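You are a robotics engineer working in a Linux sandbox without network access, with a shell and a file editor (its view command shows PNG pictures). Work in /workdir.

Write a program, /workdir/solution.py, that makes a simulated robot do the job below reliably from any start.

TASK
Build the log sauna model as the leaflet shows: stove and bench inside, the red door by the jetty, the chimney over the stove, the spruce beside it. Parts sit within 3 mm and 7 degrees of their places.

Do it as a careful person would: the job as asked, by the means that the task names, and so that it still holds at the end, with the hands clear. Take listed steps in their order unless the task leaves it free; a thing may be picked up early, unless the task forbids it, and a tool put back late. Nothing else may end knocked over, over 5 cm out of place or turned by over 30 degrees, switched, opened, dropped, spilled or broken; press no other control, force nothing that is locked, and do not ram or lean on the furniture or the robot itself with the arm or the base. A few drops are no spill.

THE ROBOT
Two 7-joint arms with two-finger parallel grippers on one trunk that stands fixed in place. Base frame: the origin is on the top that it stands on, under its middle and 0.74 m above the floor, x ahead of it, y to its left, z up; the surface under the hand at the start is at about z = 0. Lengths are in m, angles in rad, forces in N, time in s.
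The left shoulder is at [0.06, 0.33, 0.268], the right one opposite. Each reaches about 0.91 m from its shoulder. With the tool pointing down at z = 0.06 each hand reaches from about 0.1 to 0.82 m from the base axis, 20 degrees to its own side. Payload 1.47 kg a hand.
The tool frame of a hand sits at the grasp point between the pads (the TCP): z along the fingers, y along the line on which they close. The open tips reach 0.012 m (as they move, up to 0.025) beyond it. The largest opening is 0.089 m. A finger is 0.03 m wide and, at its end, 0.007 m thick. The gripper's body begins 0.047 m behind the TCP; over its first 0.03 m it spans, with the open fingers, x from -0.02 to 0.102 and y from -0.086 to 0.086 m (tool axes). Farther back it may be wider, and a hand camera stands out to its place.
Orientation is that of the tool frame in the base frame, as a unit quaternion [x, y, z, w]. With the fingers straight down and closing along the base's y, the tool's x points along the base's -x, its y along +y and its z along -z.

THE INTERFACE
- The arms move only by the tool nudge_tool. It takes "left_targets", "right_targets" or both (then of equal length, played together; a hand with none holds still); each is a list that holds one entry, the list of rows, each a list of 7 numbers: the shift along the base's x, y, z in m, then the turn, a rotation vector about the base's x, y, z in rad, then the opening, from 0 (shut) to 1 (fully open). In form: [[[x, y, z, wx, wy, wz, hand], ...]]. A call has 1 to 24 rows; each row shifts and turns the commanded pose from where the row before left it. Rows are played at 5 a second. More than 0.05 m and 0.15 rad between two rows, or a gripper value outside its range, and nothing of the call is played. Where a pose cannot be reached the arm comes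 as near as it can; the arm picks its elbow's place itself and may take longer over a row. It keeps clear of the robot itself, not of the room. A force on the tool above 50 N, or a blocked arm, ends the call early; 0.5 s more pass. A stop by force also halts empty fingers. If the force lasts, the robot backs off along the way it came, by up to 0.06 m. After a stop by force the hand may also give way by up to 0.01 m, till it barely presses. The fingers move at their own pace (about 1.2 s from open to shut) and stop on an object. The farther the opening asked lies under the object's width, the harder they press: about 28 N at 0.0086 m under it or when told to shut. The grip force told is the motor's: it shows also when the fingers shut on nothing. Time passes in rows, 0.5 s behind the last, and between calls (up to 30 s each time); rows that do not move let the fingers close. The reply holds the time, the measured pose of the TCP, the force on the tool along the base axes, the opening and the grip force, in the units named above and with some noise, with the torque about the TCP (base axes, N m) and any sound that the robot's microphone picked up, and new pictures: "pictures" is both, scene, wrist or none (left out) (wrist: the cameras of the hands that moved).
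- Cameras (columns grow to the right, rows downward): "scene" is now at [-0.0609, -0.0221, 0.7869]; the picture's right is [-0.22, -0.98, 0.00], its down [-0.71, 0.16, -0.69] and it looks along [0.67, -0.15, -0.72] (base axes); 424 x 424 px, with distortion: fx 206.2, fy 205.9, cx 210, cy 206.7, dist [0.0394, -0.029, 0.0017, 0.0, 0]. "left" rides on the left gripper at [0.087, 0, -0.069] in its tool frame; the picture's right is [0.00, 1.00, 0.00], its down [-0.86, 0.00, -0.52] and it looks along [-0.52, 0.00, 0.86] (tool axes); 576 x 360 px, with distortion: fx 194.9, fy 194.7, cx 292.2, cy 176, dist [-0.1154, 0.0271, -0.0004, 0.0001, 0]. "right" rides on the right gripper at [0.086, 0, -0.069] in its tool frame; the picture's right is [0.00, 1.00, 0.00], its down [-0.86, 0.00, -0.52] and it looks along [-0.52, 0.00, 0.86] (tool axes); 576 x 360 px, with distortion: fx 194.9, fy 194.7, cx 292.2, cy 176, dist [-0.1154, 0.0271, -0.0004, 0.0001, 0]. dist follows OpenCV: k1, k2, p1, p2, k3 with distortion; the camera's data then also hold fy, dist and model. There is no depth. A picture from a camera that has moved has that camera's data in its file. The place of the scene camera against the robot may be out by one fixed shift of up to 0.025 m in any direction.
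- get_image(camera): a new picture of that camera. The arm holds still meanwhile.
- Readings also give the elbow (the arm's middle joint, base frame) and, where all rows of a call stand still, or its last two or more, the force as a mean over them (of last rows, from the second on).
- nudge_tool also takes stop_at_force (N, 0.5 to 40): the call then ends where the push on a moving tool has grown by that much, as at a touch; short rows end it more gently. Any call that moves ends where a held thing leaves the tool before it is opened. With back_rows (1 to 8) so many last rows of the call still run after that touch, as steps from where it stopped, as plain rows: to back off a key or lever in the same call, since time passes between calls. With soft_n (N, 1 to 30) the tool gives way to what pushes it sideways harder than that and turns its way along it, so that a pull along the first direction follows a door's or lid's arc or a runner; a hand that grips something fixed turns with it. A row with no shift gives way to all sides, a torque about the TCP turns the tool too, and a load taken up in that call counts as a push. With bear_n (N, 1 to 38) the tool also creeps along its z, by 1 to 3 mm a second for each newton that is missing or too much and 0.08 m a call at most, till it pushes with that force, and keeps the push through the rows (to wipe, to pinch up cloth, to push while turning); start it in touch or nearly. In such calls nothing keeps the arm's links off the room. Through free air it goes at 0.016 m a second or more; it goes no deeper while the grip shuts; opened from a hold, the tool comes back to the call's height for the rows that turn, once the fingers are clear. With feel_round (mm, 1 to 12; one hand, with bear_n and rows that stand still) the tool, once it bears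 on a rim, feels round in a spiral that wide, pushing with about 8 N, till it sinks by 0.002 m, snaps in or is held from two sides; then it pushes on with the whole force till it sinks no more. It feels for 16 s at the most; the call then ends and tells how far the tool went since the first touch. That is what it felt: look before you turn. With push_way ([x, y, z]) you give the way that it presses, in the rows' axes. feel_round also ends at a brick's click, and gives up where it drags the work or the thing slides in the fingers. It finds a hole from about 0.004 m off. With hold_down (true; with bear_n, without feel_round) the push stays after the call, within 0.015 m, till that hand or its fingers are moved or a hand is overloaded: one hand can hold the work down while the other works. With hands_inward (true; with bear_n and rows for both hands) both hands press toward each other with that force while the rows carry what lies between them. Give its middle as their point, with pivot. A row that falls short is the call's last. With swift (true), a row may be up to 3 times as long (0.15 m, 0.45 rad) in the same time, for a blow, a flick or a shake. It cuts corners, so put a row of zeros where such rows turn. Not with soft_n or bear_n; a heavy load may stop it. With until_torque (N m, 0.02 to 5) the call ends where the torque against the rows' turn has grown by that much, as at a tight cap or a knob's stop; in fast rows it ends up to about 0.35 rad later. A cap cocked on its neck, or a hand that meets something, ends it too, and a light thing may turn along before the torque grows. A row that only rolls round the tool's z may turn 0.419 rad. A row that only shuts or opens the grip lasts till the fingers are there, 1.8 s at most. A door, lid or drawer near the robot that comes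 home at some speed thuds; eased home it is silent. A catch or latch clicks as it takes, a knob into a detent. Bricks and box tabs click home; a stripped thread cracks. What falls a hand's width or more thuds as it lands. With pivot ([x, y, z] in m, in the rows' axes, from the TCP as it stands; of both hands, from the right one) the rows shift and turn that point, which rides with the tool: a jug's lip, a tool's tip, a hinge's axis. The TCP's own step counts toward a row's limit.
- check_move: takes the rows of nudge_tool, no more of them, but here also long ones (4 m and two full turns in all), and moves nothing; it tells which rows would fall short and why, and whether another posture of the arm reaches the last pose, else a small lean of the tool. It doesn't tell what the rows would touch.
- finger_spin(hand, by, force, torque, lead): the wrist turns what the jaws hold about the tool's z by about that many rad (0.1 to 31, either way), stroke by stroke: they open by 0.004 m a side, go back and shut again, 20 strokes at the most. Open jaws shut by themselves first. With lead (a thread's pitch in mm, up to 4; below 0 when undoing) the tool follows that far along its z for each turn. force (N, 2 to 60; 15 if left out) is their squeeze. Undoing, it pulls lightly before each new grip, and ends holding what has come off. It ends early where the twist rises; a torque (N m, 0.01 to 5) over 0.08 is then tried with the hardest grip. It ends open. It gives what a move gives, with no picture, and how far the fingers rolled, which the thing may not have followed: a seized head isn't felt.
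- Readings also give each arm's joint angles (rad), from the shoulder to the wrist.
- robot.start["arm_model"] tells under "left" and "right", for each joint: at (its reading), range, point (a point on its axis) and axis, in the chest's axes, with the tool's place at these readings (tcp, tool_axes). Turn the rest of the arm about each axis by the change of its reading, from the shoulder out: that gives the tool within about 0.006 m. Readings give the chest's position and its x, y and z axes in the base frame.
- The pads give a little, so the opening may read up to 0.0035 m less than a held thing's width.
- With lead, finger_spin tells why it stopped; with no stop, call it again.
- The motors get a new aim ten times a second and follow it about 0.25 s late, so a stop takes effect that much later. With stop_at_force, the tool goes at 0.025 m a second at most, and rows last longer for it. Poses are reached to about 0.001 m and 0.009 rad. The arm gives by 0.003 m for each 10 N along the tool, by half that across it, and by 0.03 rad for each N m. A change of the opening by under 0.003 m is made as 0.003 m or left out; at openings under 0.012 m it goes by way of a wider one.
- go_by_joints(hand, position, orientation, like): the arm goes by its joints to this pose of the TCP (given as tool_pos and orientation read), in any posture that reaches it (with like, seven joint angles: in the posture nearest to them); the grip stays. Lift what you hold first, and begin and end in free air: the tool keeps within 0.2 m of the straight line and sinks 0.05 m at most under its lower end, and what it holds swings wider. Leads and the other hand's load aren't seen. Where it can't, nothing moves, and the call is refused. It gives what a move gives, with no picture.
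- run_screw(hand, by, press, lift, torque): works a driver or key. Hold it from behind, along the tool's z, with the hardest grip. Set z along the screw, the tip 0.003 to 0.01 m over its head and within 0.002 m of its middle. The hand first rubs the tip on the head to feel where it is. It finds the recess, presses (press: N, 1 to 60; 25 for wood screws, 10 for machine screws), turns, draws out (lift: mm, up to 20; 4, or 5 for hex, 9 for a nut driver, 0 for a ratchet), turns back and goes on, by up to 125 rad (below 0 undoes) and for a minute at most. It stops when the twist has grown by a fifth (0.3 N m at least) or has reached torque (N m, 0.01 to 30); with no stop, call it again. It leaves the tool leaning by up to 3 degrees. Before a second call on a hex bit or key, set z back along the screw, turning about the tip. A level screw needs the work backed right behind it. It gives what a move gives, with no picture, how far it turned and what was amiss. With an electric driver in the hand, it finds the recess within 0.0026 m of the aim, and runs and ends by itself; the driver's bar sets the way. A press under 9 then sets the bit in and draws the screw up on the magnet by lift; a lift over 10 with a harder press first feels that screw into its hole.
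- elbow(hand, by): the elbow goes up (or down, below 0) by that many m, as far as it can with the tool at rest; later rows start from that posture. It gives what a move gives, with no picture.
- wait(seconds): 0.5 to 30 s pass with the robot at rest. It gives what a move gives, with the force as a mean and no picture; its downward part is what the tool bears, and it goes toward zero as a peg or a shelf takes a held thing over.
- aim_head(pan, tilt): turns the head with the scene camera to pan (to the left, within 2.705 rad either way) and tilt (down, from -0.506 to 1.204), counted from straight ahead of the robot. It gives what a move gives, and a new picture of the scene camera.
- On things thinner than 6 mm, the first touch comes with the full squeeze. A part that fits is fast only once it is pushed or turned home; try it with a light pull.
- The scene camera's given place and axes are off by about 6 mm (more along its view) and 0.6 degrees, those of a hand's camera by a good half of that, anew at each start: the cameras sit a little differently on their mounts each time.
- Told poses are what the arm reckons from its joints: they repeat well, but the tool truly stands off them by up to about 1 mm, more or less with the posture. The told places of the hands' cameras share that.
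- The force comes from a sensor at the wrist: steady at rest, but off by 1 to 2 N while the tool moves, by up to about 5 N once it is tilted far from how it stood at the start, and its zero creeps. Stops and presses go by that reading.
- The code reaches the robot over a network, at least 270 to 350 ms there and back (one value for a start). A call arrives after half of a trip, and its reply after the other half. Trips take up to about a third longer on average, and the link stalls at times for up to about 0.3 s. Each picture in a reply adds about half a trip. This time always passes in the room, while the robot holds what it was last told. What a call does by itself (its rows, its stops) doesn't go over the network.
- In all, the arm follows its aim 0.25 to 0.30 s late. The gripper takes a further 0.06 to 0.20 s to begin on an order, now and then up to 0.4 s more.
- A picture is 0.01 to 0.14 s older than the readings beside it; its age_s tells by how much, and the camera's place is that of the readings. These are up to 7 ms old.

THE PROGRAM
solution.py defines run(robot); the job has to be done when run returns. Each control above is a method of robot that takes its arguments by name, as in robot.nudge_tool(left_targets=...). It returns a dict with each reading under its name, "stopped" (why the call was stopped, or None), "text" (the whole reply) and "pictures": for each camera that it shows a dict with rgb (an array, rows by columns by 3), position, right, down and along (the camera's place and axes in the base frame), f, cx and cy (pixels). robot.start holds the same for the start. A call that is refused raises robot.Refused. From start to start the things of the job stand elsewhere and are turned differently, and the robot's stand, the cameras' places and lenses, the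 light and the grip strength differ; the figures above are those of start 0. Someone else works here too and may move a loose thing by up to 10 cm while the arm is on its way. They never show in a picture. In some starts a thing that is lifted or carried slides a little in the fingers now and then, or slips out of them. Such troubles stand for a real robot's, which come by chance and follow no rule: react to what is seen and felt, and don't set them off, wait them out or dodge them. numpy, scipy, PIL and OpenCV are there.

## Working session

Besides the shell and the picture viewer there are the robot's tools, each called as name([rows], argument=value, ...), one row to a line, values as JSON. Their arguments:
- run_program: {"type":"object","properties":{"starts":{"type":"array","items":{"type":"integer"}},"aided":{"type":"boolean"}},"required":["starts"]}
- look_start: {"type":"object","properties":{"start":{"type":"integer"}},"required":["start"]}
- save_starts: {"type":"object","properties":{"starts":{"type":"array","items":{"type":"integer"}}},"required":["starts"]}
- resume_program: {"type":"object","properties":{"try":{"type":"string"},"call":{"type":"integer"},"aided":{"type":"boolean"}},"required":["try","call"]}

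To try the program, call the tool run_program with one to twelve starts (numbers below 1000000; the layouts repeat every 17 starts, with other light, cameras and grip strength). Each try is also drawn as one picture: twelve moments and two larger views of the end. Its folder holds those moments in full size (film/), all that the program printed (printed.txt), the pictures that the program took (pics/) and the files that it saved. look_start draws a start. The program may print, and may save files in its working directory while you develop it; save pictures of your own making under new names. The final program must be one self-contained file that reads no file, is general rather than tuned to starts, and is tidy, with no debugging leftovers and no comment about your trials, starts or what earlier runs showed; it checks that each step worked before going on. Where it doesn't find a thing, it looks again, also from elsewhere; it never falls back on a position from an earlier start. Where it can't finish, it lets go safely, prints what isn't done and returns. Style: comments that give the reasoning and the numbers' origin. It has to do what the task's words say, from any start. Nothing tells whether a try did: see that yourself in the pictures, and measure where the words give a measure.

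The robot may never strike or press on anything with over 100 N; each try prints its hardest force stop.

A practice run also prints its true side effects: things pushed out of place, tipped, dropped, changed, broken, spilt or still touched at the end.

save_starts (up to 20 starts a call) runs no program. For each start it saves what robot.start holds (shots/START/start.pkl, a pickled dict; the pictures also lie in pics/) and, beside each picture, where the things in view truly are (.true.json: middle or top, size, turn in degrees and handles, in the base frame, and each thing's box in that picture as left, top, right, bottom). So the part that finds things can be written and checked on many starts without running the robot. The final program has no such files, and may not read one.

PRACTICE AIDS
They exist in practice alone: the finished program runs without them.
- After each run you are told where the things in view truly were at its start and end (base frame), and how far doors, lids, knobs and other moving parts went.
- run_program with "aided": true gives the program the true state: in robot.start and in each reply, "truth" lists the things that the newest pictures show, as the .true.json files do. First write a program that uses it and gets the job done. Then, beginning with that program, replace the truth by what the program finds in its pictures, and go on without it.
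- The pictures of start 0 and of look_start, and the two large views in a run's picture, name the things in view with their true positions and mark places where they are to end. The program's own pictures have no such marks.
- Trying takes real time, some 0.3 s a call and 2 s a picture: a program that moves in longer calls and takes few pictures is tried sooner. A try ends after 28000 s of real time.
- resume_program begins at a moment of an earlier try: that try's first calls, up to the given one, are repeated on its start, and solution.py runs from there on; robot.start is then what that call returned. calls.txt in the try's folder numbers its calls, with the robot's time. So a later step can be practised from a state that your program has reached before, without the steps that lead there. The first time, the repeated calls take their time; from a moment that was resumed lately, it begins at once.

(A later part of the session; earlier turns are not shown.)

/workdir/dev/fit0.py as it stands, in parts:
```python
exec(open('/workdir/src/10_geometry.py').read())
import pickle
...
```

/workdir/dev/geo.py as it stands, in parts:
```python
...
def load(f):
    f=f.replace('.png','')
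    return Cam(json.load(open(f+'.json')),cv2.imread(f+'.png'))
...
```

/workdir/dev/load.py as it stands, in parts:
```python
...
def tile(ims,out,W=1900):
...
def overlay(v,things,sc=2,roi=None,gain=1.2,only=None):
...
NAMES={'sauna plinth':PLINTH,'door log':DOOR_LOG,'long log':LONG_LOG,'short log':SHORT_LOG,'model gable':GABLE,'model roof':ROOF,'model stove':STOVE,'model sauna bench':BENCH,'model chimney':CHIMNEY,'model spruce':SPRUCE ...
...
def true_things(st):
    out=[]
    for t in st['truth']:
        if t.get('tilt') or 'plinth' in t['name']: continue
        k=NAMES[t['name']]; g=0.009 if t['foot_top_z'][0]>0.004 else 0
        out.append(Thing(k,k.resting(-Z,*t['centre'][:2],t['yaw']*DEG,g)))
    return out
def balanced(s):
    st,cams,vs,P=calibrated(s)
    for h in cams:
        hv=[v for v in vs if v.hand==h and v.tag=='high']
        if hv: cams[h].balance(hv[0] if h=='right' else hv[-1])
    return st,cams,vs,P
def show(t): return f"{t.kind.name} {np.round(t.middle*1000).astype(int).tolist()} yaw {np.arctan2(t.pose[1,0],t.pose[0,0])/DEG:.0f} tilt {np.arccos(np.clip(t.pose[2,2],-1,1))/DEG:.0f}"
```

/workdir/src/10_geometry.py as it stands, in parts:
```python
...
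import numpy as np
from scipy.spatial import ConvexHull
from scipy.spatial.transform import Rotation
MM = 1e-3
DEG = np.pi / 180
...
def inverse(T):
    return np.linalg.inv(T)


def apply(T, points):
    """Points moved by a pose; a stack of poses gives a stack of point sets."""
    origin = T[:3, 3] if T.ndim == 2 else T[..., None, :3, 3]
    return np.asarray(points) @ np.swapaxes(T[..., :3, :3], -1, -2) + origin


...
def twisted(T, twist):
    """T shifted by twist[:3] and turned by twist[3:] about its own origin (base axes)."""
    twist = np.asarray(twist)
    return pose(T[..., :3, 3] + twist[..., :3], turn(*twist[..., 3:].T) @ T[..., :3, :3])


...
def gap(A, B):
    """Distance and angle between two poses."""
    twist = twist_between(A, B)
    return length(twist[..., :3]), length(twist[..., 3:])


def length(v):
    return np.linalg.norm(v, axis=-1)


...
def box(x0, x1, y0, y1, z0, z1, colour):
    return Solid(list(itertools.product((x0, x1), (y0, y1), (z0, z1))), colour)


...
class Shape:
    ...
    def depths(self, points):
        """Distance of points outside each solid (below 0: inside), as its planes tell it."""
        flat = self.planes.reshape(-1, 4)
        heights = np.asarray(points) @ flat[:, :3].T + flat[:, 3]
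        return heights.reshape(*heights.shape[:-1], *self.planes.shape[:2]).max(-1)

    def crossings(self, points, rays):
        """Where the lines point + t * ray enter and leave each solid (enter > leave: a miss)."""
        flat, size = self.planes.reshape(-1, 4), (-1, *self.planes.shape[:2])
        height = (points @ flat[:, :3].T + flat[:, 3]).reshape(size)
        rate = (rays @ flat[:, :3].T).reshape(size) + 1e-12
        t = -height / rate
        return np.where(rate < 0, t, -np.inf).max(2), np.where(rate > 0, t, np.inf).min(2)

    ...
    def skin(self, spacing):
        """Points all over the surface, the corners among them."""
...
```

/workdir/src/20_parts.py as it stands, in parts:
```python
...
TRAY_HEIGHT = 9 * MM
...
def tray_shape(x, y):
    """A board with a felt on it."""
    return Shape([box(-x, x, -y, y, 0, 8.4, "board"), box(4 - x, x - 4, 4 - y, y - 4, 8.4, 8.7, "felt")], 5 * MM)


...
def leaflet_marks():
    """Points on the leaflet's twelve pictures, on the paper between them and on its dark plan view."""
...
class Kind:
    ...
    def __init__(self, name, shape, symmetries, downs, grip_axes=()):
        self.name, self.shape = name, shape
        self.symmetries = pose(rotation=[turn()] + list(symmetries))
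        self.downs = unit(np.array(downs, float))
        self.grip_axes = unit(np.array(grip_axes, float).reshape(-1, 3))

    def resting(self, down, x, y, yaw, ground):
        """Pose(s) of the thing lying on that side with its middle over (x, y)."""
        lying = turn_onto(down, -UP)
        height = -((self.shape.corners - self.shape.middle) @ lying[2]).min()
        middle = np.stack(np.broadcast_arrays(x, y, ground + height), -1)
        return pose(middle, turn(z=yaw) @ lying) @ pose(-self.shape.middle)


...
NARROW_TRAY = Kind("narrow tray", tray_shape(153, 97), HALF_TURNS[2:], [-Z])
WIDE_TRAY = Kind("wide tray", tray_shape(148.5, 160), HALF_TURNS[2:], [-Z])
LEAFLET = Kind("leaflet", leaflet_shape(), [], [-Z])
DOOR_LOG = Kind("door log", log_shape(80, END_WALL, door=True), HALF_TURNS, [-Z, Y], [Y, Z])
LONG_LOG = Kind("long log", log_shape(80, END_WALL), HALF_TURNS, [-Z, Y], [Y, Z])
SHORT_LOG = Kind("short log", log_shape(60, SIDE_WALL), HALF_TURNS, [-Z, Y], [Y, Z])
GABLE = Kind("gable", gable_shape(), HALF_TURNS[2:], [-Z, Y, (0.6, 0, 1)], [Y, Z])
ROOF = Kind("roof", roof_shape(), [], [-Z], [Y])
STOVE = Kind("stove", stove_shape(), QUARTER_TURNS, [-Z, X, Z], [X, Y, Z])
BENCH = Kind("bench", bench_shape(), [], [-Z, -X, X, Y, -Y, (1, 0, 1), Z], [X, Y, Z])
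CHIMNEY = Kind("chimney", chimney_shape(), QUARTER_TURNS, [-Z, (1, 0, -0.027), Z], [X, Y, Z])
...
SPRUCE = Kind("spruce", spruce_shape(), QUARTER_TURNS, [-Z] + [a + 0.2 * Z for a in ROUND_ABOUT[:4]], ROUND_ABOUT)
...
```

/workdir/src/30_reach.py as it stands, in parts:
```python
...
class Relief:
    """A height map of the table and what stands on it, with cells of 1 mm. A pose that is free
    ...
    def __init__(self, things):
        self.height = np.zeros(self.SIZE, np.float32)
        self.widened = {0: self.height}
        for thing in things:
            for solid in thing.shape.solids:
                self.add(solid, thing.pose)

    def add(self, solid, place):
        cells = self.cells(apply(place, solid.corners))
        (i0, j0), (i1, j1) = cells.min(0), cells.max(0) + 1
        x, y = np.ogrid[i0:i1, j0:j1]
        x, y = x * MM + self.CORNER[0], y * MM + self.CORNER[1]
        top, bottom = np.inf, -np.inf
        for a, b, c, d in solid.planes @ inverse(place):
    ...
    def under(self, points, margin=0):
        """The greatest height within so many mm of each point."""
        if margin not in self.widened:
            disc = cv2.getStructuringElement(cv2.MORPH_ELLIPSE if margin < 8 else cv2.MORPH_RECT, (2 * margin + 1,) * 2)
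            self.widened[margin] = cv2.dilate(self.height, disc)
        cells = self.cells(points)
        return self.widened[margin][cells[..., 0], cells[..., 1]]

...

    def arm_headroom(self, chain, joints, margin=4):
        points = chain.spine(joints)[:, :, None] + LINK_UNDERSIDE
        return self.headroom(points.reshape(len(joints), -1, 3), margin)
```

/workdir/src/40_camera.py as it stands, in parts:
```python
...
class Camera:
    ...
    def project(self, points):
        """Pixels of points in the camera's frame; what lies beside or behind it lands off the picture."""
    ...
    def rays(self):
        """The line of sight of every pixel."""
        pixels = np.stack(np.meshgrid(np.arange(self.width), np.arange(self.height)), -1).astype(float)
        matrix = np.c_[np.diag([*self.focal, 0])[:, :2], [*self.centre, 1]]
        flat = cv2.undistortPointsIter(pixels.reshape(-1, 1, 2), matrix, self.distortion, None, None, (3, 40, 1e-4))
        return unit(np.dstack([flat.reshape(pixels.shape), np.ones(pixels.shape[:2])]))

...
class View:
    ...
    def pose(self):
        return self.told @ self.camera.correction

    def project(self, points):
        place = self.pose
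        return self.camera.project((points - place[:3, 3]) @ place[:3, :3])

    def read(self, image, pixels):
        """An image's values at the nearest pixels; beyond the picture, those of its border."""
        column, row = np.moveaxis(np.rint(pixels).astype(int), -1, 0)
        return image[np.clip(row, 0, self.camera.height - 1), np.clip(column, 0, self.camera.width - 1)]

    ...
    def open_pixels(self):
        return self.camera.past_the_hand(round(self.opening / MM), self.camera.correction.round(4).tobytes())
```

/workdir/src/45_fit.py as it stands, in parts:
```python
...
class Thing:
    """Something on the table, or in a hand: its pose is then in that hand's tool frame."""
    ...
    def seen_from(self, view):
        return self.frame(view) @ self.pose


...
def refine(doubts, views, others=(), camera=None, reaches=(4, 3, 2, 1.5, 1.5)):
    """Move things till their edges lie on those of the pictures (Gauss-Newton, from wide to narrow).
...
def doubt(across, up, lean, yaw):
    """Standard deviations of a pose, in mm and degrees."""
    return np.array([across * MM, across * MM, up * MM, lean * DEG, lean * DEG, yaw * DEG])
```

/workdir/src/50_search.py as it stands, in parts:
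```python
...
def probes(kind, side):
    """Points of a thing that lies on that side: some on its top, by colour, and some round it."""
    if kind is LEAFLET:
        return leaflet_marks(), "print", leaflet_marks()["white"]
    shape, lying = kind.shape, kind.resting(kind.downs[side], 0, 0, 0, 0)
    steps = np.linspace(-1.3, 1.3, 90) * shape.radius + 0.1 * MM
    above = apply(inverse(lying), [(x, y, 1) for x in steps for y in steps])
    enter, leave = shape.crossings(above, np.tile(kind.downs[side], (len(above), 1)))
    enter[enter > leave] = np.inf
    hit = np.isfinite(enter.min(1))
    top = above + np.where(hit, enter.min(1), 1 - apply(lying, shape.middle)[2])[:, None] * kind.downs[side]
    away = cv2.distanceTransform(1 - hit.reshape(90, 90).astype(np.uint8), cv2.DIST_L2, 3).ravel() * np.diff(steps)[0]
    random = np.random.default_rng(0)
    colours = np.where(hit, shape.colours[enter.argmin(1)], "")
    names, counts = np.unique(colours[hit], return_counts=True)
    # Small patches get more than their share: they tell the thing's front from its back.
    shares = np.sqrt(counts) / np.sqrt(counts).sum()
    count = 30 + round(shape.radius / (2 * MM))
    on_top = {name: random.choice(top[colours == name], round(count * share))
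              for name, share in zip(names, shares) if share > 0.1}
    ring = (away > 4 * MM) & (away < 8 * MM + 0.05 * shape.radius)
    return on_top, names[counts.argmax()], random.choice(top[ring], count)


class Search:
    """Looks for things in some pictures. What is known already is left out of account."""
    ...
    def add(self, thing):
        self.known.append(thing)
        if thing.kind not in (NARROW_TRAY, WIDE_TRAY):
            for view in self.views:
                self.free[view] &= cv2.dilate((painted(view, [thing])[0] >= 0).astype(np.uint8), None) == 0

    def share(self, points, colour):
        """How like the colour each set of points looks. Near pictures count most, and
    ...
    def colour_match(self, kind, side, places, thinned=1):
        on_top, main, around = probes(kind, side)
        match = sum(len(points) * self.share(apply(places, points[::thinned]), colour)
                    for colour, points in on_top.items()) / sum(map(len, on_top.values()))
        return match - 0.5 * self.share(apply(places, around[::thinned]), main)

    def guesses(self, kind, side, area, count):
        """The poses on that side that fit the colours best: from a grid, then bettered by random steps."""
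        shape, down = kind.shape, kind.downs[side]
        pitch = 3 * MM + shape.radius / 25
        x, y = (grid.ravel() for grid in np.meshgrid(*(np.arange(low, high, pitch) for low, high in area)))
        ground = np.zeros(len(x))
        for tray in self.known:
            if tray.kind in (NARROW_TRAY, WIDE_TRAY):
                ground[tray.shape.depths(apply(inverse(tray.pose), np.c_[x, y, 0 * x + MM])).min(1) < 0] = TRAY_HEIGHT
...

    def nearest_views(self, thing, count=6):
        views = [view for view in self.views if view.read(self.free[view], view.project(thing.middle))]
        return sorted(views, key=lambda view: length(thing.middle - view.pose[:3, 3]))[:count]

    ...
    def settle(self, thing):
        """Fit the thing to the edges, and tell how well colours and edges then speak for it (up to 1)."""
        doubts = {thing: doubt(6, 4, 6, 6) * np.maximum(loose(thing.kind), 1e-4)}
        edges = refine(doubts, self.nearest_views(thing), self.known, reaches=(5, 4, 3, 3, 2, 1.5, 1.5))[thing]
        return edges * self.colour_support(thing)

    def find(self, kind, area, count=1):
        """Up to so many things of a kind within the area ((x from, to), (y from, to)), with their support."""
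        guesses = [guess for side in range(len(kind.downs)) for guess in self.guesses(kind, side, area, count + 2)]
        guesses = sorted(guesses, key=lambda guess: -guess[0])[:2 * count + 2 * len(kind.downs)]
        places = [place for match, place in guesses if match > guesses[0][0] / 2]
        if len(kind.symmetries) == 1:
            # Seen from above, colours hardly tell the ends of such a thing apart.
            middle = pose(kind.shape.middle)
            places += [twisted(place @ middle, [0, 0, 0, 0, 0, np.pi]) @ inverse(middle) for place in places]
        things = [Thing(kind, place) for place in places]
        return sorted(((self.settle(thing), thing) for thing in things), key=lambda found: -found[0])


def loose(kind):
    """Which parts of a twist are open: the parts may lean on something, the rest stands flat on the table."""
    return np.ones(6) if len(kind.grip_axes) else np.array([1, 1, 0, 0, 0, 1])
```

```bash
cd /workdir && cat > dev/t10.py <<'E'
exec(open('/workdir/dev/load.py').read())
for s,k,tp in ((33,WIDE_TRAY,(.536,-.768,0)),(24,WIDE_TRAY,(.536,-.168,0)),(29,LEAFLET,(.246,-.528,3*DEG))):
    st,cams,vs,P=balanced(s); S=Search(vs,[P]); y=tp[1]
    T=k.resting(-Z,*tp,0)
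    on,main,ring=probes(k,0)
    g=S.guesses(k,0,((tp[0]-.1,tp[0]+.1),(y-.15,y+.15)),3)
    for m,p in [(S.colour_match(k,0,T[None])[0],T)]+g:
        print(round(m,2),show(Thing(k,p)),{c:S.share(apply(p[None],q),c).round(2) for c,q in on.items()},S.share(apply(p[None],ring),main).round(2))
E
python3 dev/t10.py
```

```text
0.55 wide tray [536, -768, 4] yaw 0 tilt 0 {np.str_('board'): array([0.6]), np.str_('felt'): array([0.84])} [0.49]
0.6 wide tray [538, -764, 4] yaw -0 tilt 0 {np.str_('board'): array([0.75]), np.str_('felt'): array([0.83])} [0.44]
0.56 wide tray [536, -168, 4] yaw 0 tilt 0 {np.str_('board'): array([0.66]), np.str_('felt'): array([0.81])} [0.46]
0.59 wide tray [513, -151, 4] yaw 171 tilt 0 {np.str_('board'): array([0.68]), np.str_('felt'): array([0.82])} [0.41]
0.59 leaflet [246, -528, 130] yaw 3 tilt 0 {'white': array([0.61]), 'print': array([0.68]), 'iron': array([0.87])} [0.23]
0.62 leaflet [244, -530, 130] yaw 2 tilt 0 {'white': array([0.65]), 'print': array([0.69]), 'iron': array([0.88])} [0.19]
```

```bash
cd /workdir && python3 - <<'E'
p='src/20_parts.py'; s=open(p).read()
s=s.replace('8.4, "board"), box(4','8.4, "pale"), box(4')
open(p,'w').write(s)
p='src/50_search.py'; s=open(p).read()
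s=s.replace("ring = (away > 4 * MM) & (away < 8 * MM + 0.05 * shape.radius)","ring = np.abs(away - 6 * MM - 0.04 * shape.radius) < 2 * MM + 0.02 * shape.radius")
a=s.index('    def guesses(self'); b=s.index('    def nearest_views')
s=s[:a]+'''    def grid(self, kind, side, area):
        """Of the poses on that side all over the area, those that fit the colours best at a first glance."""
        shape, down, pitch = kind.shape, kind.downs[side], grid_pitch(kind)
        x, y = (grid.ravel() for grid in np.meshgrid(*(np.arange(low, high, pitch) for low, high in area)))
        ground = np.zeros(len(x))
        for tray in self.known:
            if tray.kind in TRAYS and kind.is_part:
                ground[tray.shape.depths(apply(inverse(tray.pose), np.c_[x, y, 0 * x + MM])).min(1) < 0] = TRAY_HEIGHT
        if shape.radius < 0.09:
            middles = apply(kind.resting(down, x, y, 0, ground), shape.middle[None])
            likely = np.argsort(-self.share(middles, probes(kind, side)[1]))[:2500]
            x, y, ground = x[likely], y[likely], ground[likely]
        alike = np.isclose(kind.symmetries[:, :3, :3] @ down @ down, 1).sum()
        yaws = np.arange(0, 2 * np.pi / alike, 1.5 * pitch / shape.radius)
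        places = kind.resting(down, x[:, None], y[:, None], yaws, ground[:, None]).reshape(-1, 4, 4)
        matches = [self.colour_match(kind, side, some, 5) for some in np.array_split(places, len(places) // 20000 + 1)]
        return places[np.argsort(-np.concatenate(matches))[:3000]]

    def guesses(self, kind, side, places):
        """The three best of these poses that differ by more than 12 mm, each bettered by random steps."""
        places = places[np.argsort(-self.colour_match(kind, side, places))]
        middle, random, pitch = pose(kind.shape.middle), np.random.default_rng(0), grid_pitch(kind)
        spread = np.repeat([pitch / 2, pitch / kind.shape.radius], 3) * loose(kind)
        for _ in range(3):
            best = places[0] @ middle
            ends = apply(places, [kind.shape.low, kind.shape.high])
            places = places[np.argmax(length(ends - ends[0]).max(1) > 12 * MM):]
            for scale in (1, 1, 0.6, 0.6, 0.3):
                tries = twisted(best, np.r_[[np.zeros(6)], random.normal(size=(120, 6)) * spread * scale])
                matches = self.colour_match(kind, side, tries @ inverse(middle))
                best = tries[matches.argmax()]
            yield matches.max(), best @ inverse(middle)

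'''+s[b:]
a=s.index('    def find(self')
s=s[:a]+'''    def find(self, kind, area, count=1):
        """Up to so many more things of a kind within the area ((x from, to), (y from, to))."""
        grids, found = [self.grid(kind, side, area) for side in range(len(kind.downs))], []
        while len(found) < count:
            guesses = [guess for side, places in enumerate(grids) for guess in self.guesses(kind, side, places)]
            places = [place for _, place in sorted(guesses, key=lambda guess: -guess[0])[:3 + len(grids)]]
            if len(kind.symmetries) == 1:
                # Seen from above, colours hardly tell the ends of such a thing apart.
                middle = pose(kind.shape.middle)
                places += [twisted(place @ middle, [0, 0, 0, 0, 0, np.pi]) @ inverse(middle) for place in places]
            things = [Thing(kind, place) for place in places]
            supports = [self.settle(thing) for thing in things]
            DEBUG.append(sorted(zip(supports, things), key=lambda f: -f[0]))
            if max(supports) < LEAST_SUPPORT:
                break
            found.append(things[np.argmax(supports)])
            self.add(found[-1])
        return found


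DEBUG = []
LEAST_SUPPORT = 0.1


def grid_pitch(kind):
    return 3 * MM + kind.shape.radius / 40


def loose(kind):
    """Which parts of a twist are open: the parts may lean on something, the rest stands flat on the table."""
    return np.ones(6) if kind.is_part else np.array([1, 1, 0, 0, 0, 1])


'''
s=s.replace("if thing.kind not in (NARROW_TRAY, WIDE_TRAY):","if thing.kind not in TRAYS:")
s=s.replace('''            places = places[np.argmax(length(ends - ends[0]).max(1) > 12 * MM):]
''','''            places = np.r_[places[length(ends - ends[0]).max(1) > 12 * MM], places[-1:]]
''')
open(p,'w').write(s)
p='src/20_parts.py'; s=open(p).read()
s=s.replace('''.reshape(-1, 3))

    def resting''','''.reshape(-1, 3))
        self.is_part = len(grip_axes) > 0

    def resting''')
s=s.replace('''LEAFLET = Kind''','''TRAYS = (NARROW_TRAY, WIDE_TRAY)
LEAFLET = Kind''')
open(p,'w').write(s)
E
cat > dev/t8.py <<'E'
exec(open('/workdir/dev/load.py').read())
ims=[]
for s in map(int,sys.argv[1:]):
    st,cams,vs,P=balanced(s); print('--',s,show(P))
    S=Search(vs,[P]); y=P.middle[1]; A=((0.33,0.76),(y-0.6,y+0.48)); T0=time.time()
    for k,area,n in ((LEAFLET,((0.18,0.32),(y-0.2,y+0.15)),1),(ROOF,A,1),(NARROW_TRAY,((0.45,0.62),(y+0.1,y+0.4)),1),(WIDE_TRAY,((0.45,0.62),(y-0.45,y-0.15)),1),(LONG_LOG,A,6),(GABLE,A,2),(SHORT_LOG,A,4),(BENCH,A,1),(SPRUCE,A,1),(CHIMNEY,A,1),(STOVE,A,1)):
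        t0=time.time(); DEBUG.clear(); f=S.find(k,area,n)
        for d in DEBUG:
            t=d[0][1]; tr=min(st['truth'],key=lambda q:length(t.middle-q['centre'])); e=length(t.middle-tr['centre'])
            if k in(LONG_LOG,SHORT_LOG,GABLE) and e<0.005 and d[0][0]>0.5 and NAMES[tr['name']] in (k,DOOR_LOG) and not tr['tilt'] and abs(t.pose[2,2])>.99: print(f'{d[0][0]:.2f}',end=' '); continue
            print('\n ',f'{d[0][0]:.2f}',show(t),f"| {tr['name']} {e*1000:.0f} y{tr['yaw']:.0f} t{tr['tilt']:.0f}" if e<0.02 else '| ???','| next',*[f'{a:.2f}' for a,_ in d[1:4]],end=' ')
    print('\ntime',time.time()-T0)
    ims+=[overlay(v,S.known,1) for v in vs if v.tag=='survey'][::3][:3]
tile(ims,f'v/s{sys.argv[1]}.png')
E
export OMP_NUM_THREADS=1 OPENBLAS_NUM_THREADS=1; python3 dev/t8.py 29 17 > /tmp/o1 2>&1 & python3 dev/t8.py 24 33 > /tmp/o2 2>&1; wait; cat /tmp/o1 /tmp/o2
```

```text
-- 29 plinth [566, -456, 15] yaw -178 tilt 0

  0.00 leaflet [250, -525, 130] yaw 1 tilt 0 | ??? | next 0.00 0.00 0.00 
  0.65 roof [459, -888, 38] yaw -149 tilt 4 | model roof 2 y-149 t4 | next 0.38 0.28 0.25 
  0.66 narrow tray [525, -218, 4] yaw -2 tilt 0 | long log 15 y88 t0 | next 0.65 0.56 
  0.63 wide tray [537, -764, 4] yaw -180 tilt 0 | ??? | next 0.63 0.62 0.77 0.82 0.73 0.76 
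  0.60 long log [439, -216, 19] yaw 88 tilt 65 | long log 3 y88 t0 | next 0.59 0.52 0.47 
  0.61 long log [481, -217, 19] yaw 88 tilt 17 | door log 3 y88 t0 | next 0.48 0.47 0.46 
  0.75 gable [361, -598, 7] yaw 76 tilt 90 | ??? | next 0.75 0.67 0.55 0.67 
  0.80 short log [712, -727, 6] yaw 76 tilt 95 | short log 3 y-104 t90 | next 0.78 0.77 0.75 0.78 0.78 0.77 
  0.85 bench [629, -780, 25] yaw -54 tilt 0 | model sauna bench 2 y-54 t0 | next 0.85 0.67 0.66 
  0.58 spruce [389, -185, 41] yaw 17 tilt 1 | ??? | next 0.57 0.37 0.16 
  0.16 chimney [381, -274, 20] yaw 130 tilt 59 | model chimney 11 y-71 t0 | next 0.13 0.08 0.02 
  0.18 stove [400, -1049, 9] yaw -77 tilt 121 | ??? | next 0.17 0.05 0.03 
time 57.06113648414612
-- 17 plinth [486, -161, 15] yaw 87 tilt 0

  0.50 leaflet [246, -187, 130] yaw 4 tilt 0 | ??? | next 0.38 0.36 0.28 
  0.11 roof [419, -571, 34] yaw 114 tilt 7 | ??? | next 0.10 0.10 0.09 
  0.56 narrow tray [537, 85, 4] yaw 0 tilt 0 | long log 15 y90 t0 | next 0.52 0.51 
  0.59 wide tray [532, -469, 4] yaw -179 tilt 0 | ??? | next 0.56 0.53 0.81 0.72 0.71 0.77 0.63 0.64 0.67 
  0.50 gable [554, -377, 22] yaw 91 tilt 4 | short log 3 y91 t0 | next 0.48 0.47 0.34 0.68 0.69 0.71 
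  0.34 short log [408, -363, 22] yaw 74 tilt 25 | ??? | next 0.34 0.29 0.24 
  0.80 bench [620, -490, 24] yaw 103 tilt 0 | model sauna bench 1 y103 t0 | next 0.80 0.80 0.67 
  0.61 spruce [370, 256, 11] yaw 4 tilt 103 | ??? | next 0.61 0.61 0.59 
  0.14 chimney [391, 20, 19] yaw 164 tilt 73 | ??? | next 0.11 0.08 0.05 
  0.04 stove [734, -586, 3] yaw -161 tilt 69 | ??? | next 0.03 0.02 0.01 
time 74.44995403289795
-- 24 plinth [471, 130, 15] yaw 90 tilt 0

  0.31 leaflet [254, 97, 130] yaw 3 tilt 0 | ??? | next 0.30 0.30 0.19 
  0.22 roof [431, -297, 17] yaw 168 tilt 9 | ??? | next 0.21 0.21 0.19 
  0.53 narrow tray [528, 374, 4] yaw -1 tilt 0 | long log 15 y89 t0 | next 0.47 0.46 
  0.48 wide tray [536, -166, 4] yaw -179 tilt 0 | ??? | next 0.48 0.48 0.67 
  0.62 long log [485, 373, 20] yaw 90 tilt 14 | door log 1 y89 t0 | next 0.62 0.56 0.30 0.62 0.74 0.70 
  0.57 long log [683, 400, 17] yaw 64 tilt 7 | door log 1 y-115 t13 | next 0.41 0.39 0.20 0.51 
  0.58 gable [517, -75, 33] yaw 91 tilt 11 | short log 14 y90 t0 | next 0.50 0.44 0.40 0.64 0.61 
  0.62 short log [696, -23, 15] yaw 53 tilt 9 | short log 1 y-127 t10 | next 0.55 0.45 0.25 
  0.22 short log [420, -67, 30] yaw 85 tilt 21 | model gable 9 y90 t0 | next 0.18 0.17 0.17 
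  0.54 bench [700, -272, 13] yaw -60 tilt 142 | model sauna bench 8 y-70 t13 | next 0.51 0.46 0.45 
  0.32 spruce [384, 484, 21] yaw -10 tilt 11 | ??? | next 0.32 0.26 0.16 
  0.15 chimney [398, 282, 19] yaw -52 tilt 109 | ??? | next 0.13 0.07 0.05 
  0.25 stove [748, -390, 13] yaw -84 tilt 156 | ??? | next 0.08 0.05 0.05 
time 74.71222925186157
-- 33 plinth [539, -453, 15] yaw 96 tilt 0

  0.43 leaflet [258, -492, 130] yaw -1 tilt 0 | ??? | next 0.42 0.42 0.21 
  0.17 roof [393, -859, 21] yaw -21 tilt 9 | model roof 17 y160 t4 | next 0.17 0.14 0.13 
  0.56 narrow tray [536, -212, 4] yaw 180 tilt 0 | long log 15 y90 t0 | next 0.56 0.46 
  0.49 wide tray [535, -765, 4] yaw -180 tilt 0 | ??? | next 0.47 0.21 0.77 0.72 0.70 
  0.66 long log [492, -214, 17] yaw 90 tilt 12 | door log 3 y90 t0 | next 0.58 0.55 0.52 
  0.67 long log [670, -214, 18] yaw 90 tilt 11 | door log 1 y90 t0 | next 0.58 0.55 0.52 
  0.58 long log [448, -214, 18] yaw 90 tilt 17 | long log 3 y90 t0 | next 0.55 0.55 0.52 
  0.64 gable [359, -687, 9] yaw 85 tilt 95 | ??? | next 0.56 0.54 0.52 
  0.56 gable [606, -675, 19] yaw 90 tilt 5 | short log 1 y90 t0 | next 0.54 0.52 0.45 0.75 0.73 
  0.70 short log [694, -715, 16] yaw 119 tilt 7 | short log 2 y-61 t11 | next 0.70 0.44 0.23 
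  0.20 short log [464, -660, 16] yaw 82 tilt 76 | ??? | next 0.19 0.18 0.17 
  0.79 bench [616, -770, 24] yaw 66 tilt 0 | model sauna bench 2 y67 t0 | next 0.79 0.79 0.64 
  0.34 spruce [405, -174, 33] yaw 12 tilt 5 | model spruce 10 y90 t0 | next 0.32 0.30 0.12 
  0.08 chimney [399, -261, 8] yaw -121 tilt 75 | ??? | next 0.07 0.05 0.00 
  0.10 stove [698, -882, 1] yaw -171 tilt 52 | ??? | next 0.06 0.03 0.01 
time 58.89778542518616
```

```bash
cd /workdir && python3 - <<'E'
p='src/10_geometry.py'; s=open(p).read()
s=s.replace("from scipy.spatial import ConvexHull","from scipy.optimize import linprog\nfrom scipy.spatial import ConvexHull")
open(p,'w').write(s)
p='src/30_reach.py'; s=open(p).read()
s=s.replace('''        self.widened = {0: self.height}
        for thing in things:
            for solid in thing.shape.solids:
                self.add(solid, thing.pose)

    def add(self, solid, place):
''','''        self.widened = {0: self.height}
        for thing in things:
            self.add(thing)

    def add(self, thing):
        self.widened = {0: self.height}
        for solid in thing.shape.solids:
            self.add_solid(solid, thing.pose)

    def add_solid(self, solid, place):
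''')
s=s.replace('''    def arm_headroom(self''','''    def let_down(self, shape, place, pivot):
        """The pose in which a thing comes to rest if its weight acts at the pivot: it may lean on a tray's edge."""
        for _ in range(3):
            points = apply(place, shape.skin(4 * MM))
            centre = apply(place, shape.middle) + pivot
            lifts = np.c_[np.ones(len(points)), (points - centre)[:, :2]]
            lift, slope_x, slope_y = linprog([1, 0, 0], -lifts, points[:, 2] - self.under(points),
                                             bounds=[(None, None), (-0.15, 0.15), (-0.15, 0.15)]).x
            place = twisted(pose(centre), [0, 0, lift, slope_y, -slope_x, 0]) @ pose(-centre) @ place
        return place

    def arm_headroom(self''')
open(p,'w').write(s)
E
cat > src/50_search.py <<'E'
# ---------------------------------------------------------------------------
# Finding things: by colour first, then by edges
# ---------------------------------------------------------------------------

def painted(view, thing):
    """The number of the thing's solid that shows at each pixel (-1: none)."""
    place = thing.seen_from(view)
    numbers, depths = np.full(view.rgb.shape[:2], -1), np.full(view.rgb.shape[:2], np.inf)
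    for number, solid in enumerate(thing.shape.solids):
        corners = apply(place, solid.corners)
        # The lens bends long edges, so the window is taken round points along them.
        pixels = view.camera.project(np.linspace(corners[:, None], corners[None], 5).reshape(-1, 3))
        (u0, v0), (u1, v1) = np.maximum([pixels.min(0) - 2, pixels.max(0) + 3], 0).astype(int)
        window = np.s_[v0:v1, u0:u1]
        planes = solid.planes @ inverse(place)
        rate = view.camera.rays[window] @ planes[:, :3].T + 1e-12
        enter = np.where(rate < 0, -planes[:, 3] / rate, 0).max(2)
        hit = (enter < np.where(rate > 0, -planes[:, 3] / rate, np.inf).min(2)) & (enter < depths[window])
        numbers[window][hit], depths[window][hit] = number, enter[hit]
    return numbers


def coloured(view, thing):
    """The pixels within the thing's outline, and how like its colour there each of them is."""
    numbers = painted(view, thing)
    likeness = np.zeros(numbers.shape)
    for colour in set(thing.shape.colours):
        where = np.isin(numbers, np.flatnonzero(thing.shape.colours == colour))
        likeness[where] = view.likeness(colour)[where]
    return numbers >= 0, likeness


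def grown(mask, pixels):
    return cv2.dilate(mask.astype(np.uint8), None, iterations=pixels) > 0


@functools.cache
def probes(kind, side):
    """For a thing on that side: points of it by colour, its main colour, and points round it."""
    if kind is LEAFLET:
        return leaflet_marks(), "print", leaflet_marks()["white"]
    shape, down, lying = kind.shape, kind.downs[side], kind.resting(kind.downs[side], 0, 0, 0, 0)
    random, steps = np.random.default_rng(0), np.linspace(-1, 1, 90) * (1.1 * shape.radius + 10 * MM)
    level = apply(inverse(lying), [(x, y, apply(lying, shape.middle)[2]) for x in steps for y in steps])
    enter, leave = shape.crossings(level, np.tile(down, (len(level), 1)))
    hit = (enter < leave).any(1)
    # Points inside a part show its colour from every side. The flat things are probed on top.
    solid = (leave - enter).argmax(1) if kind.is_part else np.where(enter < leave, enter, np.inf).argmin(1)
    enter, leave, colours = enter[hit, solid[hit]], leave[hit, solid[hit]], shape.colours[solid[hit]]
    points = level[hit] + np.outer(enter + (leave - enter) * random.uniform(0.2, 0.9, len(enter)) * kind.is_part, down)
    names, counts = np.unique(colours, return_counts=True)
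    # Small patches get more than their share: they tell the thing's front from its back.
    shares, count = np.sqrt(counts) / np.sqrt(counts).sum(), 30 + round(shape.radius / (2 * MM))
    own = {name: random.choice(points[colours == name], round(count * share))
           for name, share in zip(names, shares) if share > 0.15}
    away = cv2.distanceTransform(1 - hit.reshape(90, 90).astype(np.uint8), cv2.DIST_L2, 3).ravel() * np.diff(steps)[0]
    ring = np.abs(away - 6 * MM - 0.04 * shape.radius) < 2 * MM + 0.02 * shape.radius
    return own, names[counts.argmax()], random.choice(level[ring], count)


def grid_pitch(kind):
    return 3 * MM + kind.shape.radius / 40


DEBUG = []
LEAST_SUPPORT = 0.1


class Search:
    """Looks for things in some pictures. Pixels that known things account for are left out."""

    def __init__(self, views, known=()):
        self.views, self.known, self.relief = views, [], Relief([])
        self.free = {view: view.open_pixels.copy() for view in views}
        for thing in known:
            self.add(thing)

    def add(self, thing):
        self.known.append(thing)
        self.relief.add(thing)
        if thing.kind not in TRAYS:
            for view in self.views:
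                self.free[view] &= ~grown(coloured(view, thing)[1] > 0.2, 1)

    def share(self, points, colour):
        """How like the colour each set of points looks. Near pictures count most, and
        what no picture shows counts as a third."""
        middles = points.mean(1)
        nearness = np.array([view.read(view.open_pixels, view.project(middles))
                             / length(middles - view.pose[:3, 3]) ** 3 for view in self.views])
        nearness /= nearness.max(0) + 1e-9
        total, weight = np.full(len(points), 0.03), np.full(len(points), 0.1)
        for view, near in zip(self.views, nearness):
            chosen = np.flatnonzero(near > 0.25)
            pixels = view.project(points[chosen])
            free = view.read(self.free[view], pixels)
            total[chosen] += near[chosen] * np.where(free, view.read(view.likeness(colour), pixels), 0.1).mean(1)
            weight[chosen] += near[chosen] * np.where(free, 1, 0.3).mean(1)
        return total / weight

    def colour_match(self, kind, side, places, thinned=1):
        own, main, around = probes(kind, side)
        match = sum(len(points) * self.share(apply(places, points[::thinned]), colour)
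                    for colour, points in own.items()) / sum(map(len, own.values()))
        return match - 0.5 * self.share(apply(places, around[::thinned]), main)

    def grid(self, kind, side, area):
        """Of the poses on that side all over the area, those that fit the colours best at a first glance."""
        shape, down, pitch = kind.shape, kind.downs[side], grid_pitch(kind)
        x, y = (grid.ravel() for grid in np.meshgrid(*(np.arange(low, high, pitch) for low, high in area)))
        ground = self.relief.under(np.c_[x, y]) * kind.is_part
        if kind.is_part:
            middles = apply(kind.resting(down, x, y, 0, ground), shape.middle[None])
            likely = np.argsort(-self.share(middles, probes(kind, side)[1]))[:2500]
            x, y, ground = x[likely], y[likely], ground[likely]
        alike = np.isclose(kind.symmetries[:, :3, :3] @ down @ down, 1).sum()
        yaws = np.arange(0, 2 * np.pi / alike, 1.5 * pitch / shape.radius)
        places = kind.resting(down, x[:, None], y[:, None], yaws, ground[:, None]).reshape(-1, 4, 4)
        matches = [self.colour_match(kind, side, some, 4) for some in np.array_split(places, len(places) // 20000 + 1)]
        return places[np.argsort(-np.concatenate(matches))[:3000]]

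    def guesses(self, kind, side, places):
        """The three best of these poses that differ by more than 12 mm, each bettered by random steps."""
        places = places[np.argsort(-self.colour_match(kind, side, places))]
        middle, random = pose(kind.shape.middle), np.random.default_rng(0)
        spread = grid_pitch(kind) * np.array([0.5, 0.5, 0, 0, 0, 1 / kind.shape.radius])
        for _ in range(3):
            best = places[0] @ middle
            ends = apply(places, [kind.shape.low, kind.shape.high])
            places = np.r_[places[length(ends - ends[0]).max(1) > 12 * MM], places[-1:]]
            for scale in (1, 0.6, 0.3):
                tries = twisted(best, np.r_[[np.zeros(6)], random.normal(size=(100, 6)) * spread * scale])
                matches = self.colour_match(kind, side, tries @ inverse(middle))
                best = tries[matches.argmax()]
            yield matches.max(), best @ inverse(middle)

    def variants(self, kind, place):
        """Poses that colours hardly tell from this one: end for end, and leaning on what lies under it."""
        places, middle = [place], pose(kind.shape.middle)
        if kind.is_part and len(kind.symmetries) != 4:
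            places.append(twisted(place @ middle, [0, 0, 0, 0, 0, np.pi]) @ inverse(middle))
        if kind.is_part and np.ptp(self.relief.under(apply(place, kind.shape.corners))) > 3 * MM:
            for flat, pivot in itertools.product(list(places), (X, -X, Y, -Y)):
                leaning = self.relief.let_down(kind.shape, flat, 0.1 * kind.shape.radius * pivot)
                if min(gap(leaning, other)[1] for other in places) > 2 * DEG:
                    places.append(leaning)
        return places

    def nearest_views(self, thing, count=5):
        views = [view for view in self.views if view.read(view.open_pixels, view.project(thing.middle))]
        return sorted(views, key=lambda view: length(thing.middle - view.pose[:3, 3]))[:count]

    def colour_support(self, thing):
        """How well its colours fill the thing's outline, less half of how much they spill over it."""
        inside, outside = [[0]], [[0]]
        for view in self.nearest_views(thing):
            outline, likeness = coloured(view, thing)
            inside.append(np.where(self.free[view], likeness, 0.3)[outline & view.open_pixels])
            outside.append(view.likeness(probes(thing.kind, 0)[1])[self.free[view] & grown(outline, 3) & ~grown(outline, 1)])
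        return np.concatenate(inside).mean() - 0.5 * np.concatenate(outside).mean()

    def support(self, thing):
        """Fit the thing to the edges, and tell how well colours and edges then speak for it (up to 1)."""
        doubts = {thing: doubt(5, 1, 2, 5) if thing.kind.is_part else doubt(8, 0.001, 0.001, 3)}
        edges = refine(doubts, self.nearest_views(thing), self.known, reaches=(5, 4, 3, 2, 1.5, 1.5))[thing]
        # A part neither floats nor sinks into what it lies on.
        points = apply(thing.pose, thing.shape.skin(4 * MM))
        afloat = np.percentile(points[:, 2] - self.relief.under(points), 1) * thing.kind.is_part
        return edges * self.colour_support(thing) / (1 + (afloat / (4 * MM)) ** 4)

    def find(self, kind, area, count=1):
        """Up to so many more things of a kind within the area ((x from, to), (y from, to))."""
        grids, found = [self.grid(kind, side, area) for side in range(len(kind.downs))], []
        while len(found) < count:
            guesses = [guess for side, places in enumerate(grids) for guess in self.guesses(kind, side, places)]
            best = sorted(guesses, key=lambda guess: -guess[0])[:3 + len(grids)]
            things = [Thing(kind, variant) for _, place in best for variant in self.variants(kind, place)]
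            supports = [self.support(thing) for thing in things]
            DEBUG.append(sorted(zip(supports, things), key=lambda f: -f[0]))
            if max(supports) < LEAST_SUPPORT:
                break
            found.append(things[np.argmax(supports)])
            self.add(found[-1])
        return found


E
sed -i 's/(ROOF,A,1),(NARROW_TRAY,((0.45,0.62),(y+0.1,y+0.4)),1),(WIDE_TRAY,((0.45,0.62),(y-0.45,y-0.15)),1),/(NARROW_TRAY,((0.45,0.62),(y+0.1,y+0.4)),1),(WIDE_TRAY,((0.45,0.62),(y-0.45,y-0.15)),1),(ROOF,A,1),/' dev/t8.py
export OMP_NUM_THREADS=1 OPENBLAS_NUM_THREADS=1; python3 dev/t8.py 29 17 > /tmp/o1 2>&1 & python3 dev/t8.py 24 33 > /tmp/o2 2>&1; wait; cat /tmp/o1 /tmp/o2
```

```text
-- 29 plinth [566, -456, 15] yaw -178 tilt 0

  0.00 leaflet [243, -529, 130] yaw 2 tilt 0 | ??? | next 0.00 0.00 
  0.66 narrow tray [525, -218, 4] yaw -2 tilt 0 | long log 15 y88 t0 | next 0.57 0.57 
  0.48 wide tray [537, -764, 4] yaw -180 tilt 0 | ??? | next 0.47 0.47 
  0.49 roof [459, -888, 38] yaw -149 tilt 4 | model roof 2 y-149 t4 | next 0.43 0.43 0.38 0.79 0.69 0.73 
  0.66 long log [437, -216, 18] yaw 88 tilt 14 | long log 2 y88 t0 | next 0.43 0.43 0.42 
  0.57 long log [659, -210, 18] yaw 88 tilt 6 | door log 16 y88 t0 | next 0.43 0.43 0.42 
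  0.43 long log [717, -707, 7] yaw 76 tilt 93 | ??? | next 0.43 0.42 0.39 
  0.74 gable [361, -598, 7] yaw 77 tilt 90 | ??? | next 0.52 0.51 0.44 
  0.52 gable [517, -672, 30] yaw -90 tilt 6 | short log 12 y90 t0 | next 0.51 0.44 0.44 0.77 0.75 
  0.48 short log [480, -237, 18] yaw 88 tilt 11 | door log 17 y88 t0 | next 0.44 0.44 0.21 
  0.24 short log [465, -652, 19] yaw 83 tilt 4 | ??? | next 0.23 0.22 0.21 
  0.87 bench [629, -780, 25] yaw -54 tilt 0 | model sauna bench 2 y-54 t0 | next 0.87 0.86 0.64 
  0.62 spruce [388, -185, 41] yaw 26 tilt 1 | ??? | next 0.61 0.58 0.15 
  0.76 chimney [383, -275, 29] yaw 19 tilt 0 | model chimney 2 y-71 t0 | next 0.76 0.75 0.34 
  0.30 stove [708, -892, 12] yaw 90 tilt 89 | model stove 9 y-75 t90 | next 0.22 0.18 0.15 
time 47.648948669433594
-- 17 plinth [486, -161, 15] yaw 87 tilt 0

  0.51 leaflet [246, -187, 130] yaw 4 tilt 0 | ??? | next 0.37 0.37 
  0.58 narrow tray [537, 85, 4] yaw -0 tilt 0 | long log 15 y90 t0 | next 0.57 0.55 
  0.44 wide tray [531, -469, 4] yaw -179 tilt 0 | ??? | next 0.37 0.37 
  0.14 roof [405, -573, 37] yaw 97 tilt 2 | model roof 16 y88 t4 | next 0.14 0.12 0.12 0.84 0.77 0.73 
  0.70 long log [671, 85, 18] yaw 90 tilt 9 | door log 2 y90 t0 | next 0.43 0.43 0.42 
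  0.44 long log [554, -371, 19] yaw 91 tilt 2 | short log 6 y91 t0 | next 0.44 0.43 0.43 0.62 
  0.45 gable [600, -376, 31] yaw 91 tilt 6 | short log 12 y91 t0 | next 0.45 0.39 0.39 
  0.45 gable [647, -334, 30] yaw -83 tilt 6 | short log 12 y-83 t0 | next 0.45 0.34 0.34 0.68 
  0.53 short log [493, 64, 18] yaw 90 tilt 7 | ??? | next 0.49 0.46 0.23 
  0.26 short log [456, -382, 18] yaw 86 tilt 3 | model gable 14 y91 t0 | next 0.24 0.23 0.23 
  0.34 short log [403, -379, 20] yaw 76 tilt 25 | model gable 17 y91 t0 | next 0.29 0.28 0.26 
  0.85 bench [620, -490, 25] yaw 103 tilt 0 | model sauna bench 1 y103 t0 | next 0.85 0.85 0.62 
  0.61 spruce [370, 256, 11] yaw 4 tilt 103 | ??? | next 0.61 0.56 0.56 
  0.56 chimney [390, 20, 29] yaw -8 tilt 0 | ??? | next 0.53 0.50 0.48 
  0.10 stove [745, -549, 18] yaw -169 tilt 178 | ??? | next 0.10 0.09 0.08 
time 64.87757158279419
-- 24 plinth [471, 130, 15] yaw 90 tilt 0

  0.28 leaflet [244, 101, 130] yaw 2 tilt 0 | ??? | next 0.27 0.27 
  0.52 narrow tray [528, 374, 4] yaw 179 tilt 0 | long log 15 y89 t0 | next 0.43 0.43 
  0.39 wide tray [536, -165, 4] yaw 1 tilt 0 | ??? | next 0.39 0.38 
  0.15 roof [435, -288, 31] yaw 168 tilt 3 | ??? | next 0.12 0.12 0.12 0.71 0.70 
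  0.48 long log [574, 382, 19] yaw 89 tilt 1 | door log 10 y89 t0 | next 0.43 0.36 0.30 0.66 
  0.36 long log [562, -82, 18] yaw 90 tilt 1 | short log 6 y90 t0 | next 0.35 0.32 0.32 
  0.60 long log [485, 384, 17] yaw 89 tilt 5 | door log 11 y89 t0 | next 0.35 0.32 0.31 
  0.51 gable [517, -81, 30] yaw 90 tilt 8 | short log 12 y90 t0 | next 0.50 0.41 0.41 
  0.37 gable [603, -60, 30] yaw 102 tilt 3 | short log 11 y-79 t0 | next 0.37 0.31 0.31 
  0.64 short log [697, -23, 16] yaw 53 tilt 6 | short log 1 y-127 t10 | next 0.57 0.51 0.49 
  0.38 short log [676, 385, 21] yaw 64 tilt 5 | door log 17 y-115 t13 | next 0.37 0.36 0.35 
  0.19 short log [462, -60, 18] yaw 80 tilt 8 | ??? | next 0.17 0.17 0.17 
  0.23 short log [417, -51, 21] yaw 76 tilt 23 | ??? | next 0.21 0.20 0.19 
  0.68 bench [701, -271, 20] yaw -70 tilt 13 | model sauna bench 1 y-70 t13 | next 0.67 0.66 0.66 
  0.53 spruce [384, 486, 32] yaw 81 tilt 0 | ??? | next 0.53 0.53 0.19 
  0.66 chimney [393, 286, 29] yaw -35 tilt 0 | ??? | next 0.35 0.35 0.34 
  0.13 stove [748, 521, 17] yaw -174 tilt 179 | ??? | next 0.13 0.11 0.08 
time 66.38768410682678
-- 33 plinth [539, -453, 15] yaw 96 tilt 0

  0.43 leaflet [258, -492, 130] yaw -1 tilt 0 | ??? | next 0.29 0.24 
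  0.58 narrow tray [536, -212, 4] yaw -0 tilt 0 | long log 15 y90 t0 | next 0.55 0.50 
  0.34 wide tray [535, -765, 4] yaw -180 tilt 0 | ??? | next 0.34 0.32 
  0.31 roof [396, -865, 36] yaw 158 tilt 4 | model roof 6 y160 t4 | next 0.25 0.22 0.20 0.73 0.71 0.63 0.70 0.81 
  0.66 long log [670, -214, 18] yaw 90 tilt 10 | door log 1 y90 t0 | next 0.47 0.43 0.39 
  0.49 gable [515, -673, 30] yaw 89 tilt 6 | short log 11 y90 t0 | next 0.49 0.47 0.47 
  0.47 gable [606, -670, 31] yaw 90 tilt 2 | short log 13 y90 t0 | next 0.47 0.38 0.33 0.73 
  0.69 short log [694, -715, 16] yaw 119 tilt 6 | short log 2 y-61 t11 | next 0.69 0.68 0.67 
  0.22 short log [462, -665, 18] yaw 83 tilt 3 | model gable 18 y90 t0 | next 0.17 0.15 0.15 
  0.20 short log [360, -688, 8] yaw 88 tilt 89 | ??? | next 0.19 0.18 0.17 
  0.82 bench [616, -770, 24] yaw 67 tilt 0 | model sauna bench 2 y67 t0 | next 0.82 0.82 0.58 
  0.49 spruce [405, -174, 40] yaw 96 tilt 1 | model spruce 3 y90 t0 | next 0.48 0.47 0.13 
  0.67 chimney [404, -259, 30] yaw 2 tilt 1 | model chimney 2 y90 t0 | next 0.66 0.35 0.17 
  0.40 stove [708, -885, 17] yaw 90 tilt 8 | ??? | next 0.19 0.12 0.08 
time 54.07133388519287
```

```bash
cd /workdir && cat > dev/t9.py <<'E'
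exec(open('/workdir/dev/load.py').read())
ims=[]
for s in (17,24):
    st,cams,vs,P=balanced(s)
    V=[v for v in vs if v.tag=='survey' and v.hand=='right'][:3]
    for v in V: ims.append(overlay(v,[],1))
    for v in V: ims.append((np.dstack([v.likeness('slate'),v.likeness('iron'),v.likeness('wood')])*255).astype('u1'))
    S=Search(vs,[P])
    for t in true_things(st):
        if t.kind is DOOR_LOG: t=Thing(LONG_LOG,t.pose)
        own,main,ring=probes(t.kind,0); T=t.pose[None]
        print(show(t),{str(c):S.share(apply(T,q),c).round(2) for c,q in own.items()},S.share(apply(T,ring),main).round(2), round(S.colour_support(t),2), refine({t:doubt(5,1,2,5)},S.nearest_views(t),S.known,reaches=(5,4,3,2,1.5,1.5))[t].round(2),show(t))
tile(ims,'v/a.png')
E
python3 dev/t9.py
```

```text
stove [671, -539, 27] yaw -178 tilt 0 {'iron': array([0.64])} [0.25] 0.64 0.91 stove [671, -541, 26] yaw -178 tilt 1
bench [621, -489, 25] yaw 103 tilt 0 {'pale': array([0.9])} [0.16] 0.87 0.96 bench [620, -490, 25] yaw 103 tilt 0
long log [670, 85, 19] yaw 90 tilt 0 {'wood': array([0.84])} [0.11] 0.77 0.91 long log [671, 85, 18] yaw 90 tilt 9
long log [626, 85, 19] yaw 90 tilt 0 {'wood': array([0.91])} [0.07] 0.87 0.95 long log [626, 85, 18] yaw 90 tilt 3
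short log [648, -331, 19] yaw -83 tilt 0 {'wood': array([0.87])} [0.1] 0.83 0.9 short log [648, -332, 18] yaw -83 tilt 2
short log [601, -376, 19] yaw 91 tilt 0 {'wood': array([0.9])} [0.09] 0.84 0.8 short log [601, -377, 18] yaw 91 tilt 7
long log [582, 85, 19] yaw 90 tilt 0 {'wood': array([0.89])} [0.06] 0.86 0.85 long log [582, 86, 18] yaw 90 tilt 1
long log [538, 85, 19] yaw 90 tilt 0 {'wood': array([0.91])} [0.07] 0.88 0.87 long log [538, 85, 18] yaw 90 tilt 2
short log [555, -377, 19] yaw 91 tilt 0 {'wood': array([0.9])} [0.06] 0.84 0.87 short log [555, -378, 18] yaw 91 tilt 2
short log [509, -378, 19] yaw 91 tilt 0 {'wood': array([0.88])} [0.06] 0.82 0.84 short log [508, -379, 18] yaw 91 tilt 7
long log [494, 85, 19] yaw 90 tilt 0 {'wood': array([0.75])} [0.07] 0.73 0.8 long log [493, 85, 18] yaw 90 tilt 12
long log [450, 85, 19] yaw 90 tilt 0 {'wood': array([0.79])} [0.07] 0.75 0.82 long log [450, 84, 19] yaw 90 tilt 0
gable [463, -379, 30] yaw 91 tilt 0 {'wood': array([0.69])} [0.19] 0.74 0.93 gable [463, -381, 30] yaw 91 tilt 0
gable [417, -380, 30] yaw 91 tilt 0 {'wood': array([0.53])} [0.29] 0.61 0.94 gable [416, -381, 29] yaw 92 tilt 0
stove [688, -344, 18] yaw -41 tilt 0 {'iron': array([0.54])} [0.12] 0.71 0.76 stove [689, -345, 17] yaw -42 tilt 1
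long log [618, 372, 19] yaw 89 tilt 0 {'wood': array([0.87])} [0.1] 0.88 0.68 long log [619, 372, 18] yaw 89 tilt 11
short log [602, -59, 19] yaw -79 tilt 0 {'wood': array([0.89])} [0.09] 0.79 0.76 short log [603, -59, 17] yaw -79 tilt 2
long log [574, 372, 19] yaw 89 tilt 0 {'wood': array([0.85])} [0.07] 0.77 0.81 long log [574, 372, 18] yaw 89 tilt 2
long log [530, 373, 19] yaw 89 tilt 0 {'wood': array([0.88])} [0.09] 0.83 0.83 long log [530, 373, 19] yaw 90 tilt 4
short log [561, -76, 19] yaw 90 tilt 0 {'wood': array([0.89])} [0.06] 0.81 0.79 short log [562, -77, 17] yaw 90 tilt 0
short log [515, -76, 19] yaw 90 tilt 0 {'wood': array([0.9])} [0.07] 0.85 0.75 short log [515, -77, 18] yaw 91 tilt 3
long log [486, 373, 19] yaw 89 tilt 0 {'wood': array([0.78])} [0.09] 0.74 0.78 long log [485, 373, 20] yaw 90 tilt 14
long log [442, 374, 19] yaw 89 tilt 0 {'wood': array([0.82])} [0.07] 0.79 0.78 long log [441, 374, 18] yaw 89 tilt 12
gable [469, -76, 30] yaw 90 tilt 0 {'wood': array([0.77])} [0.18] 0.74 0.65 gable [469, -75, 31] yaw 90 tilt 2
gable [423, -76, 30] yaw 90 tilt 0 {'wood': array([0.65])} [0.25] 0.65 0.73 gable [424, -76, 31] yaw 90 tilt 1
```

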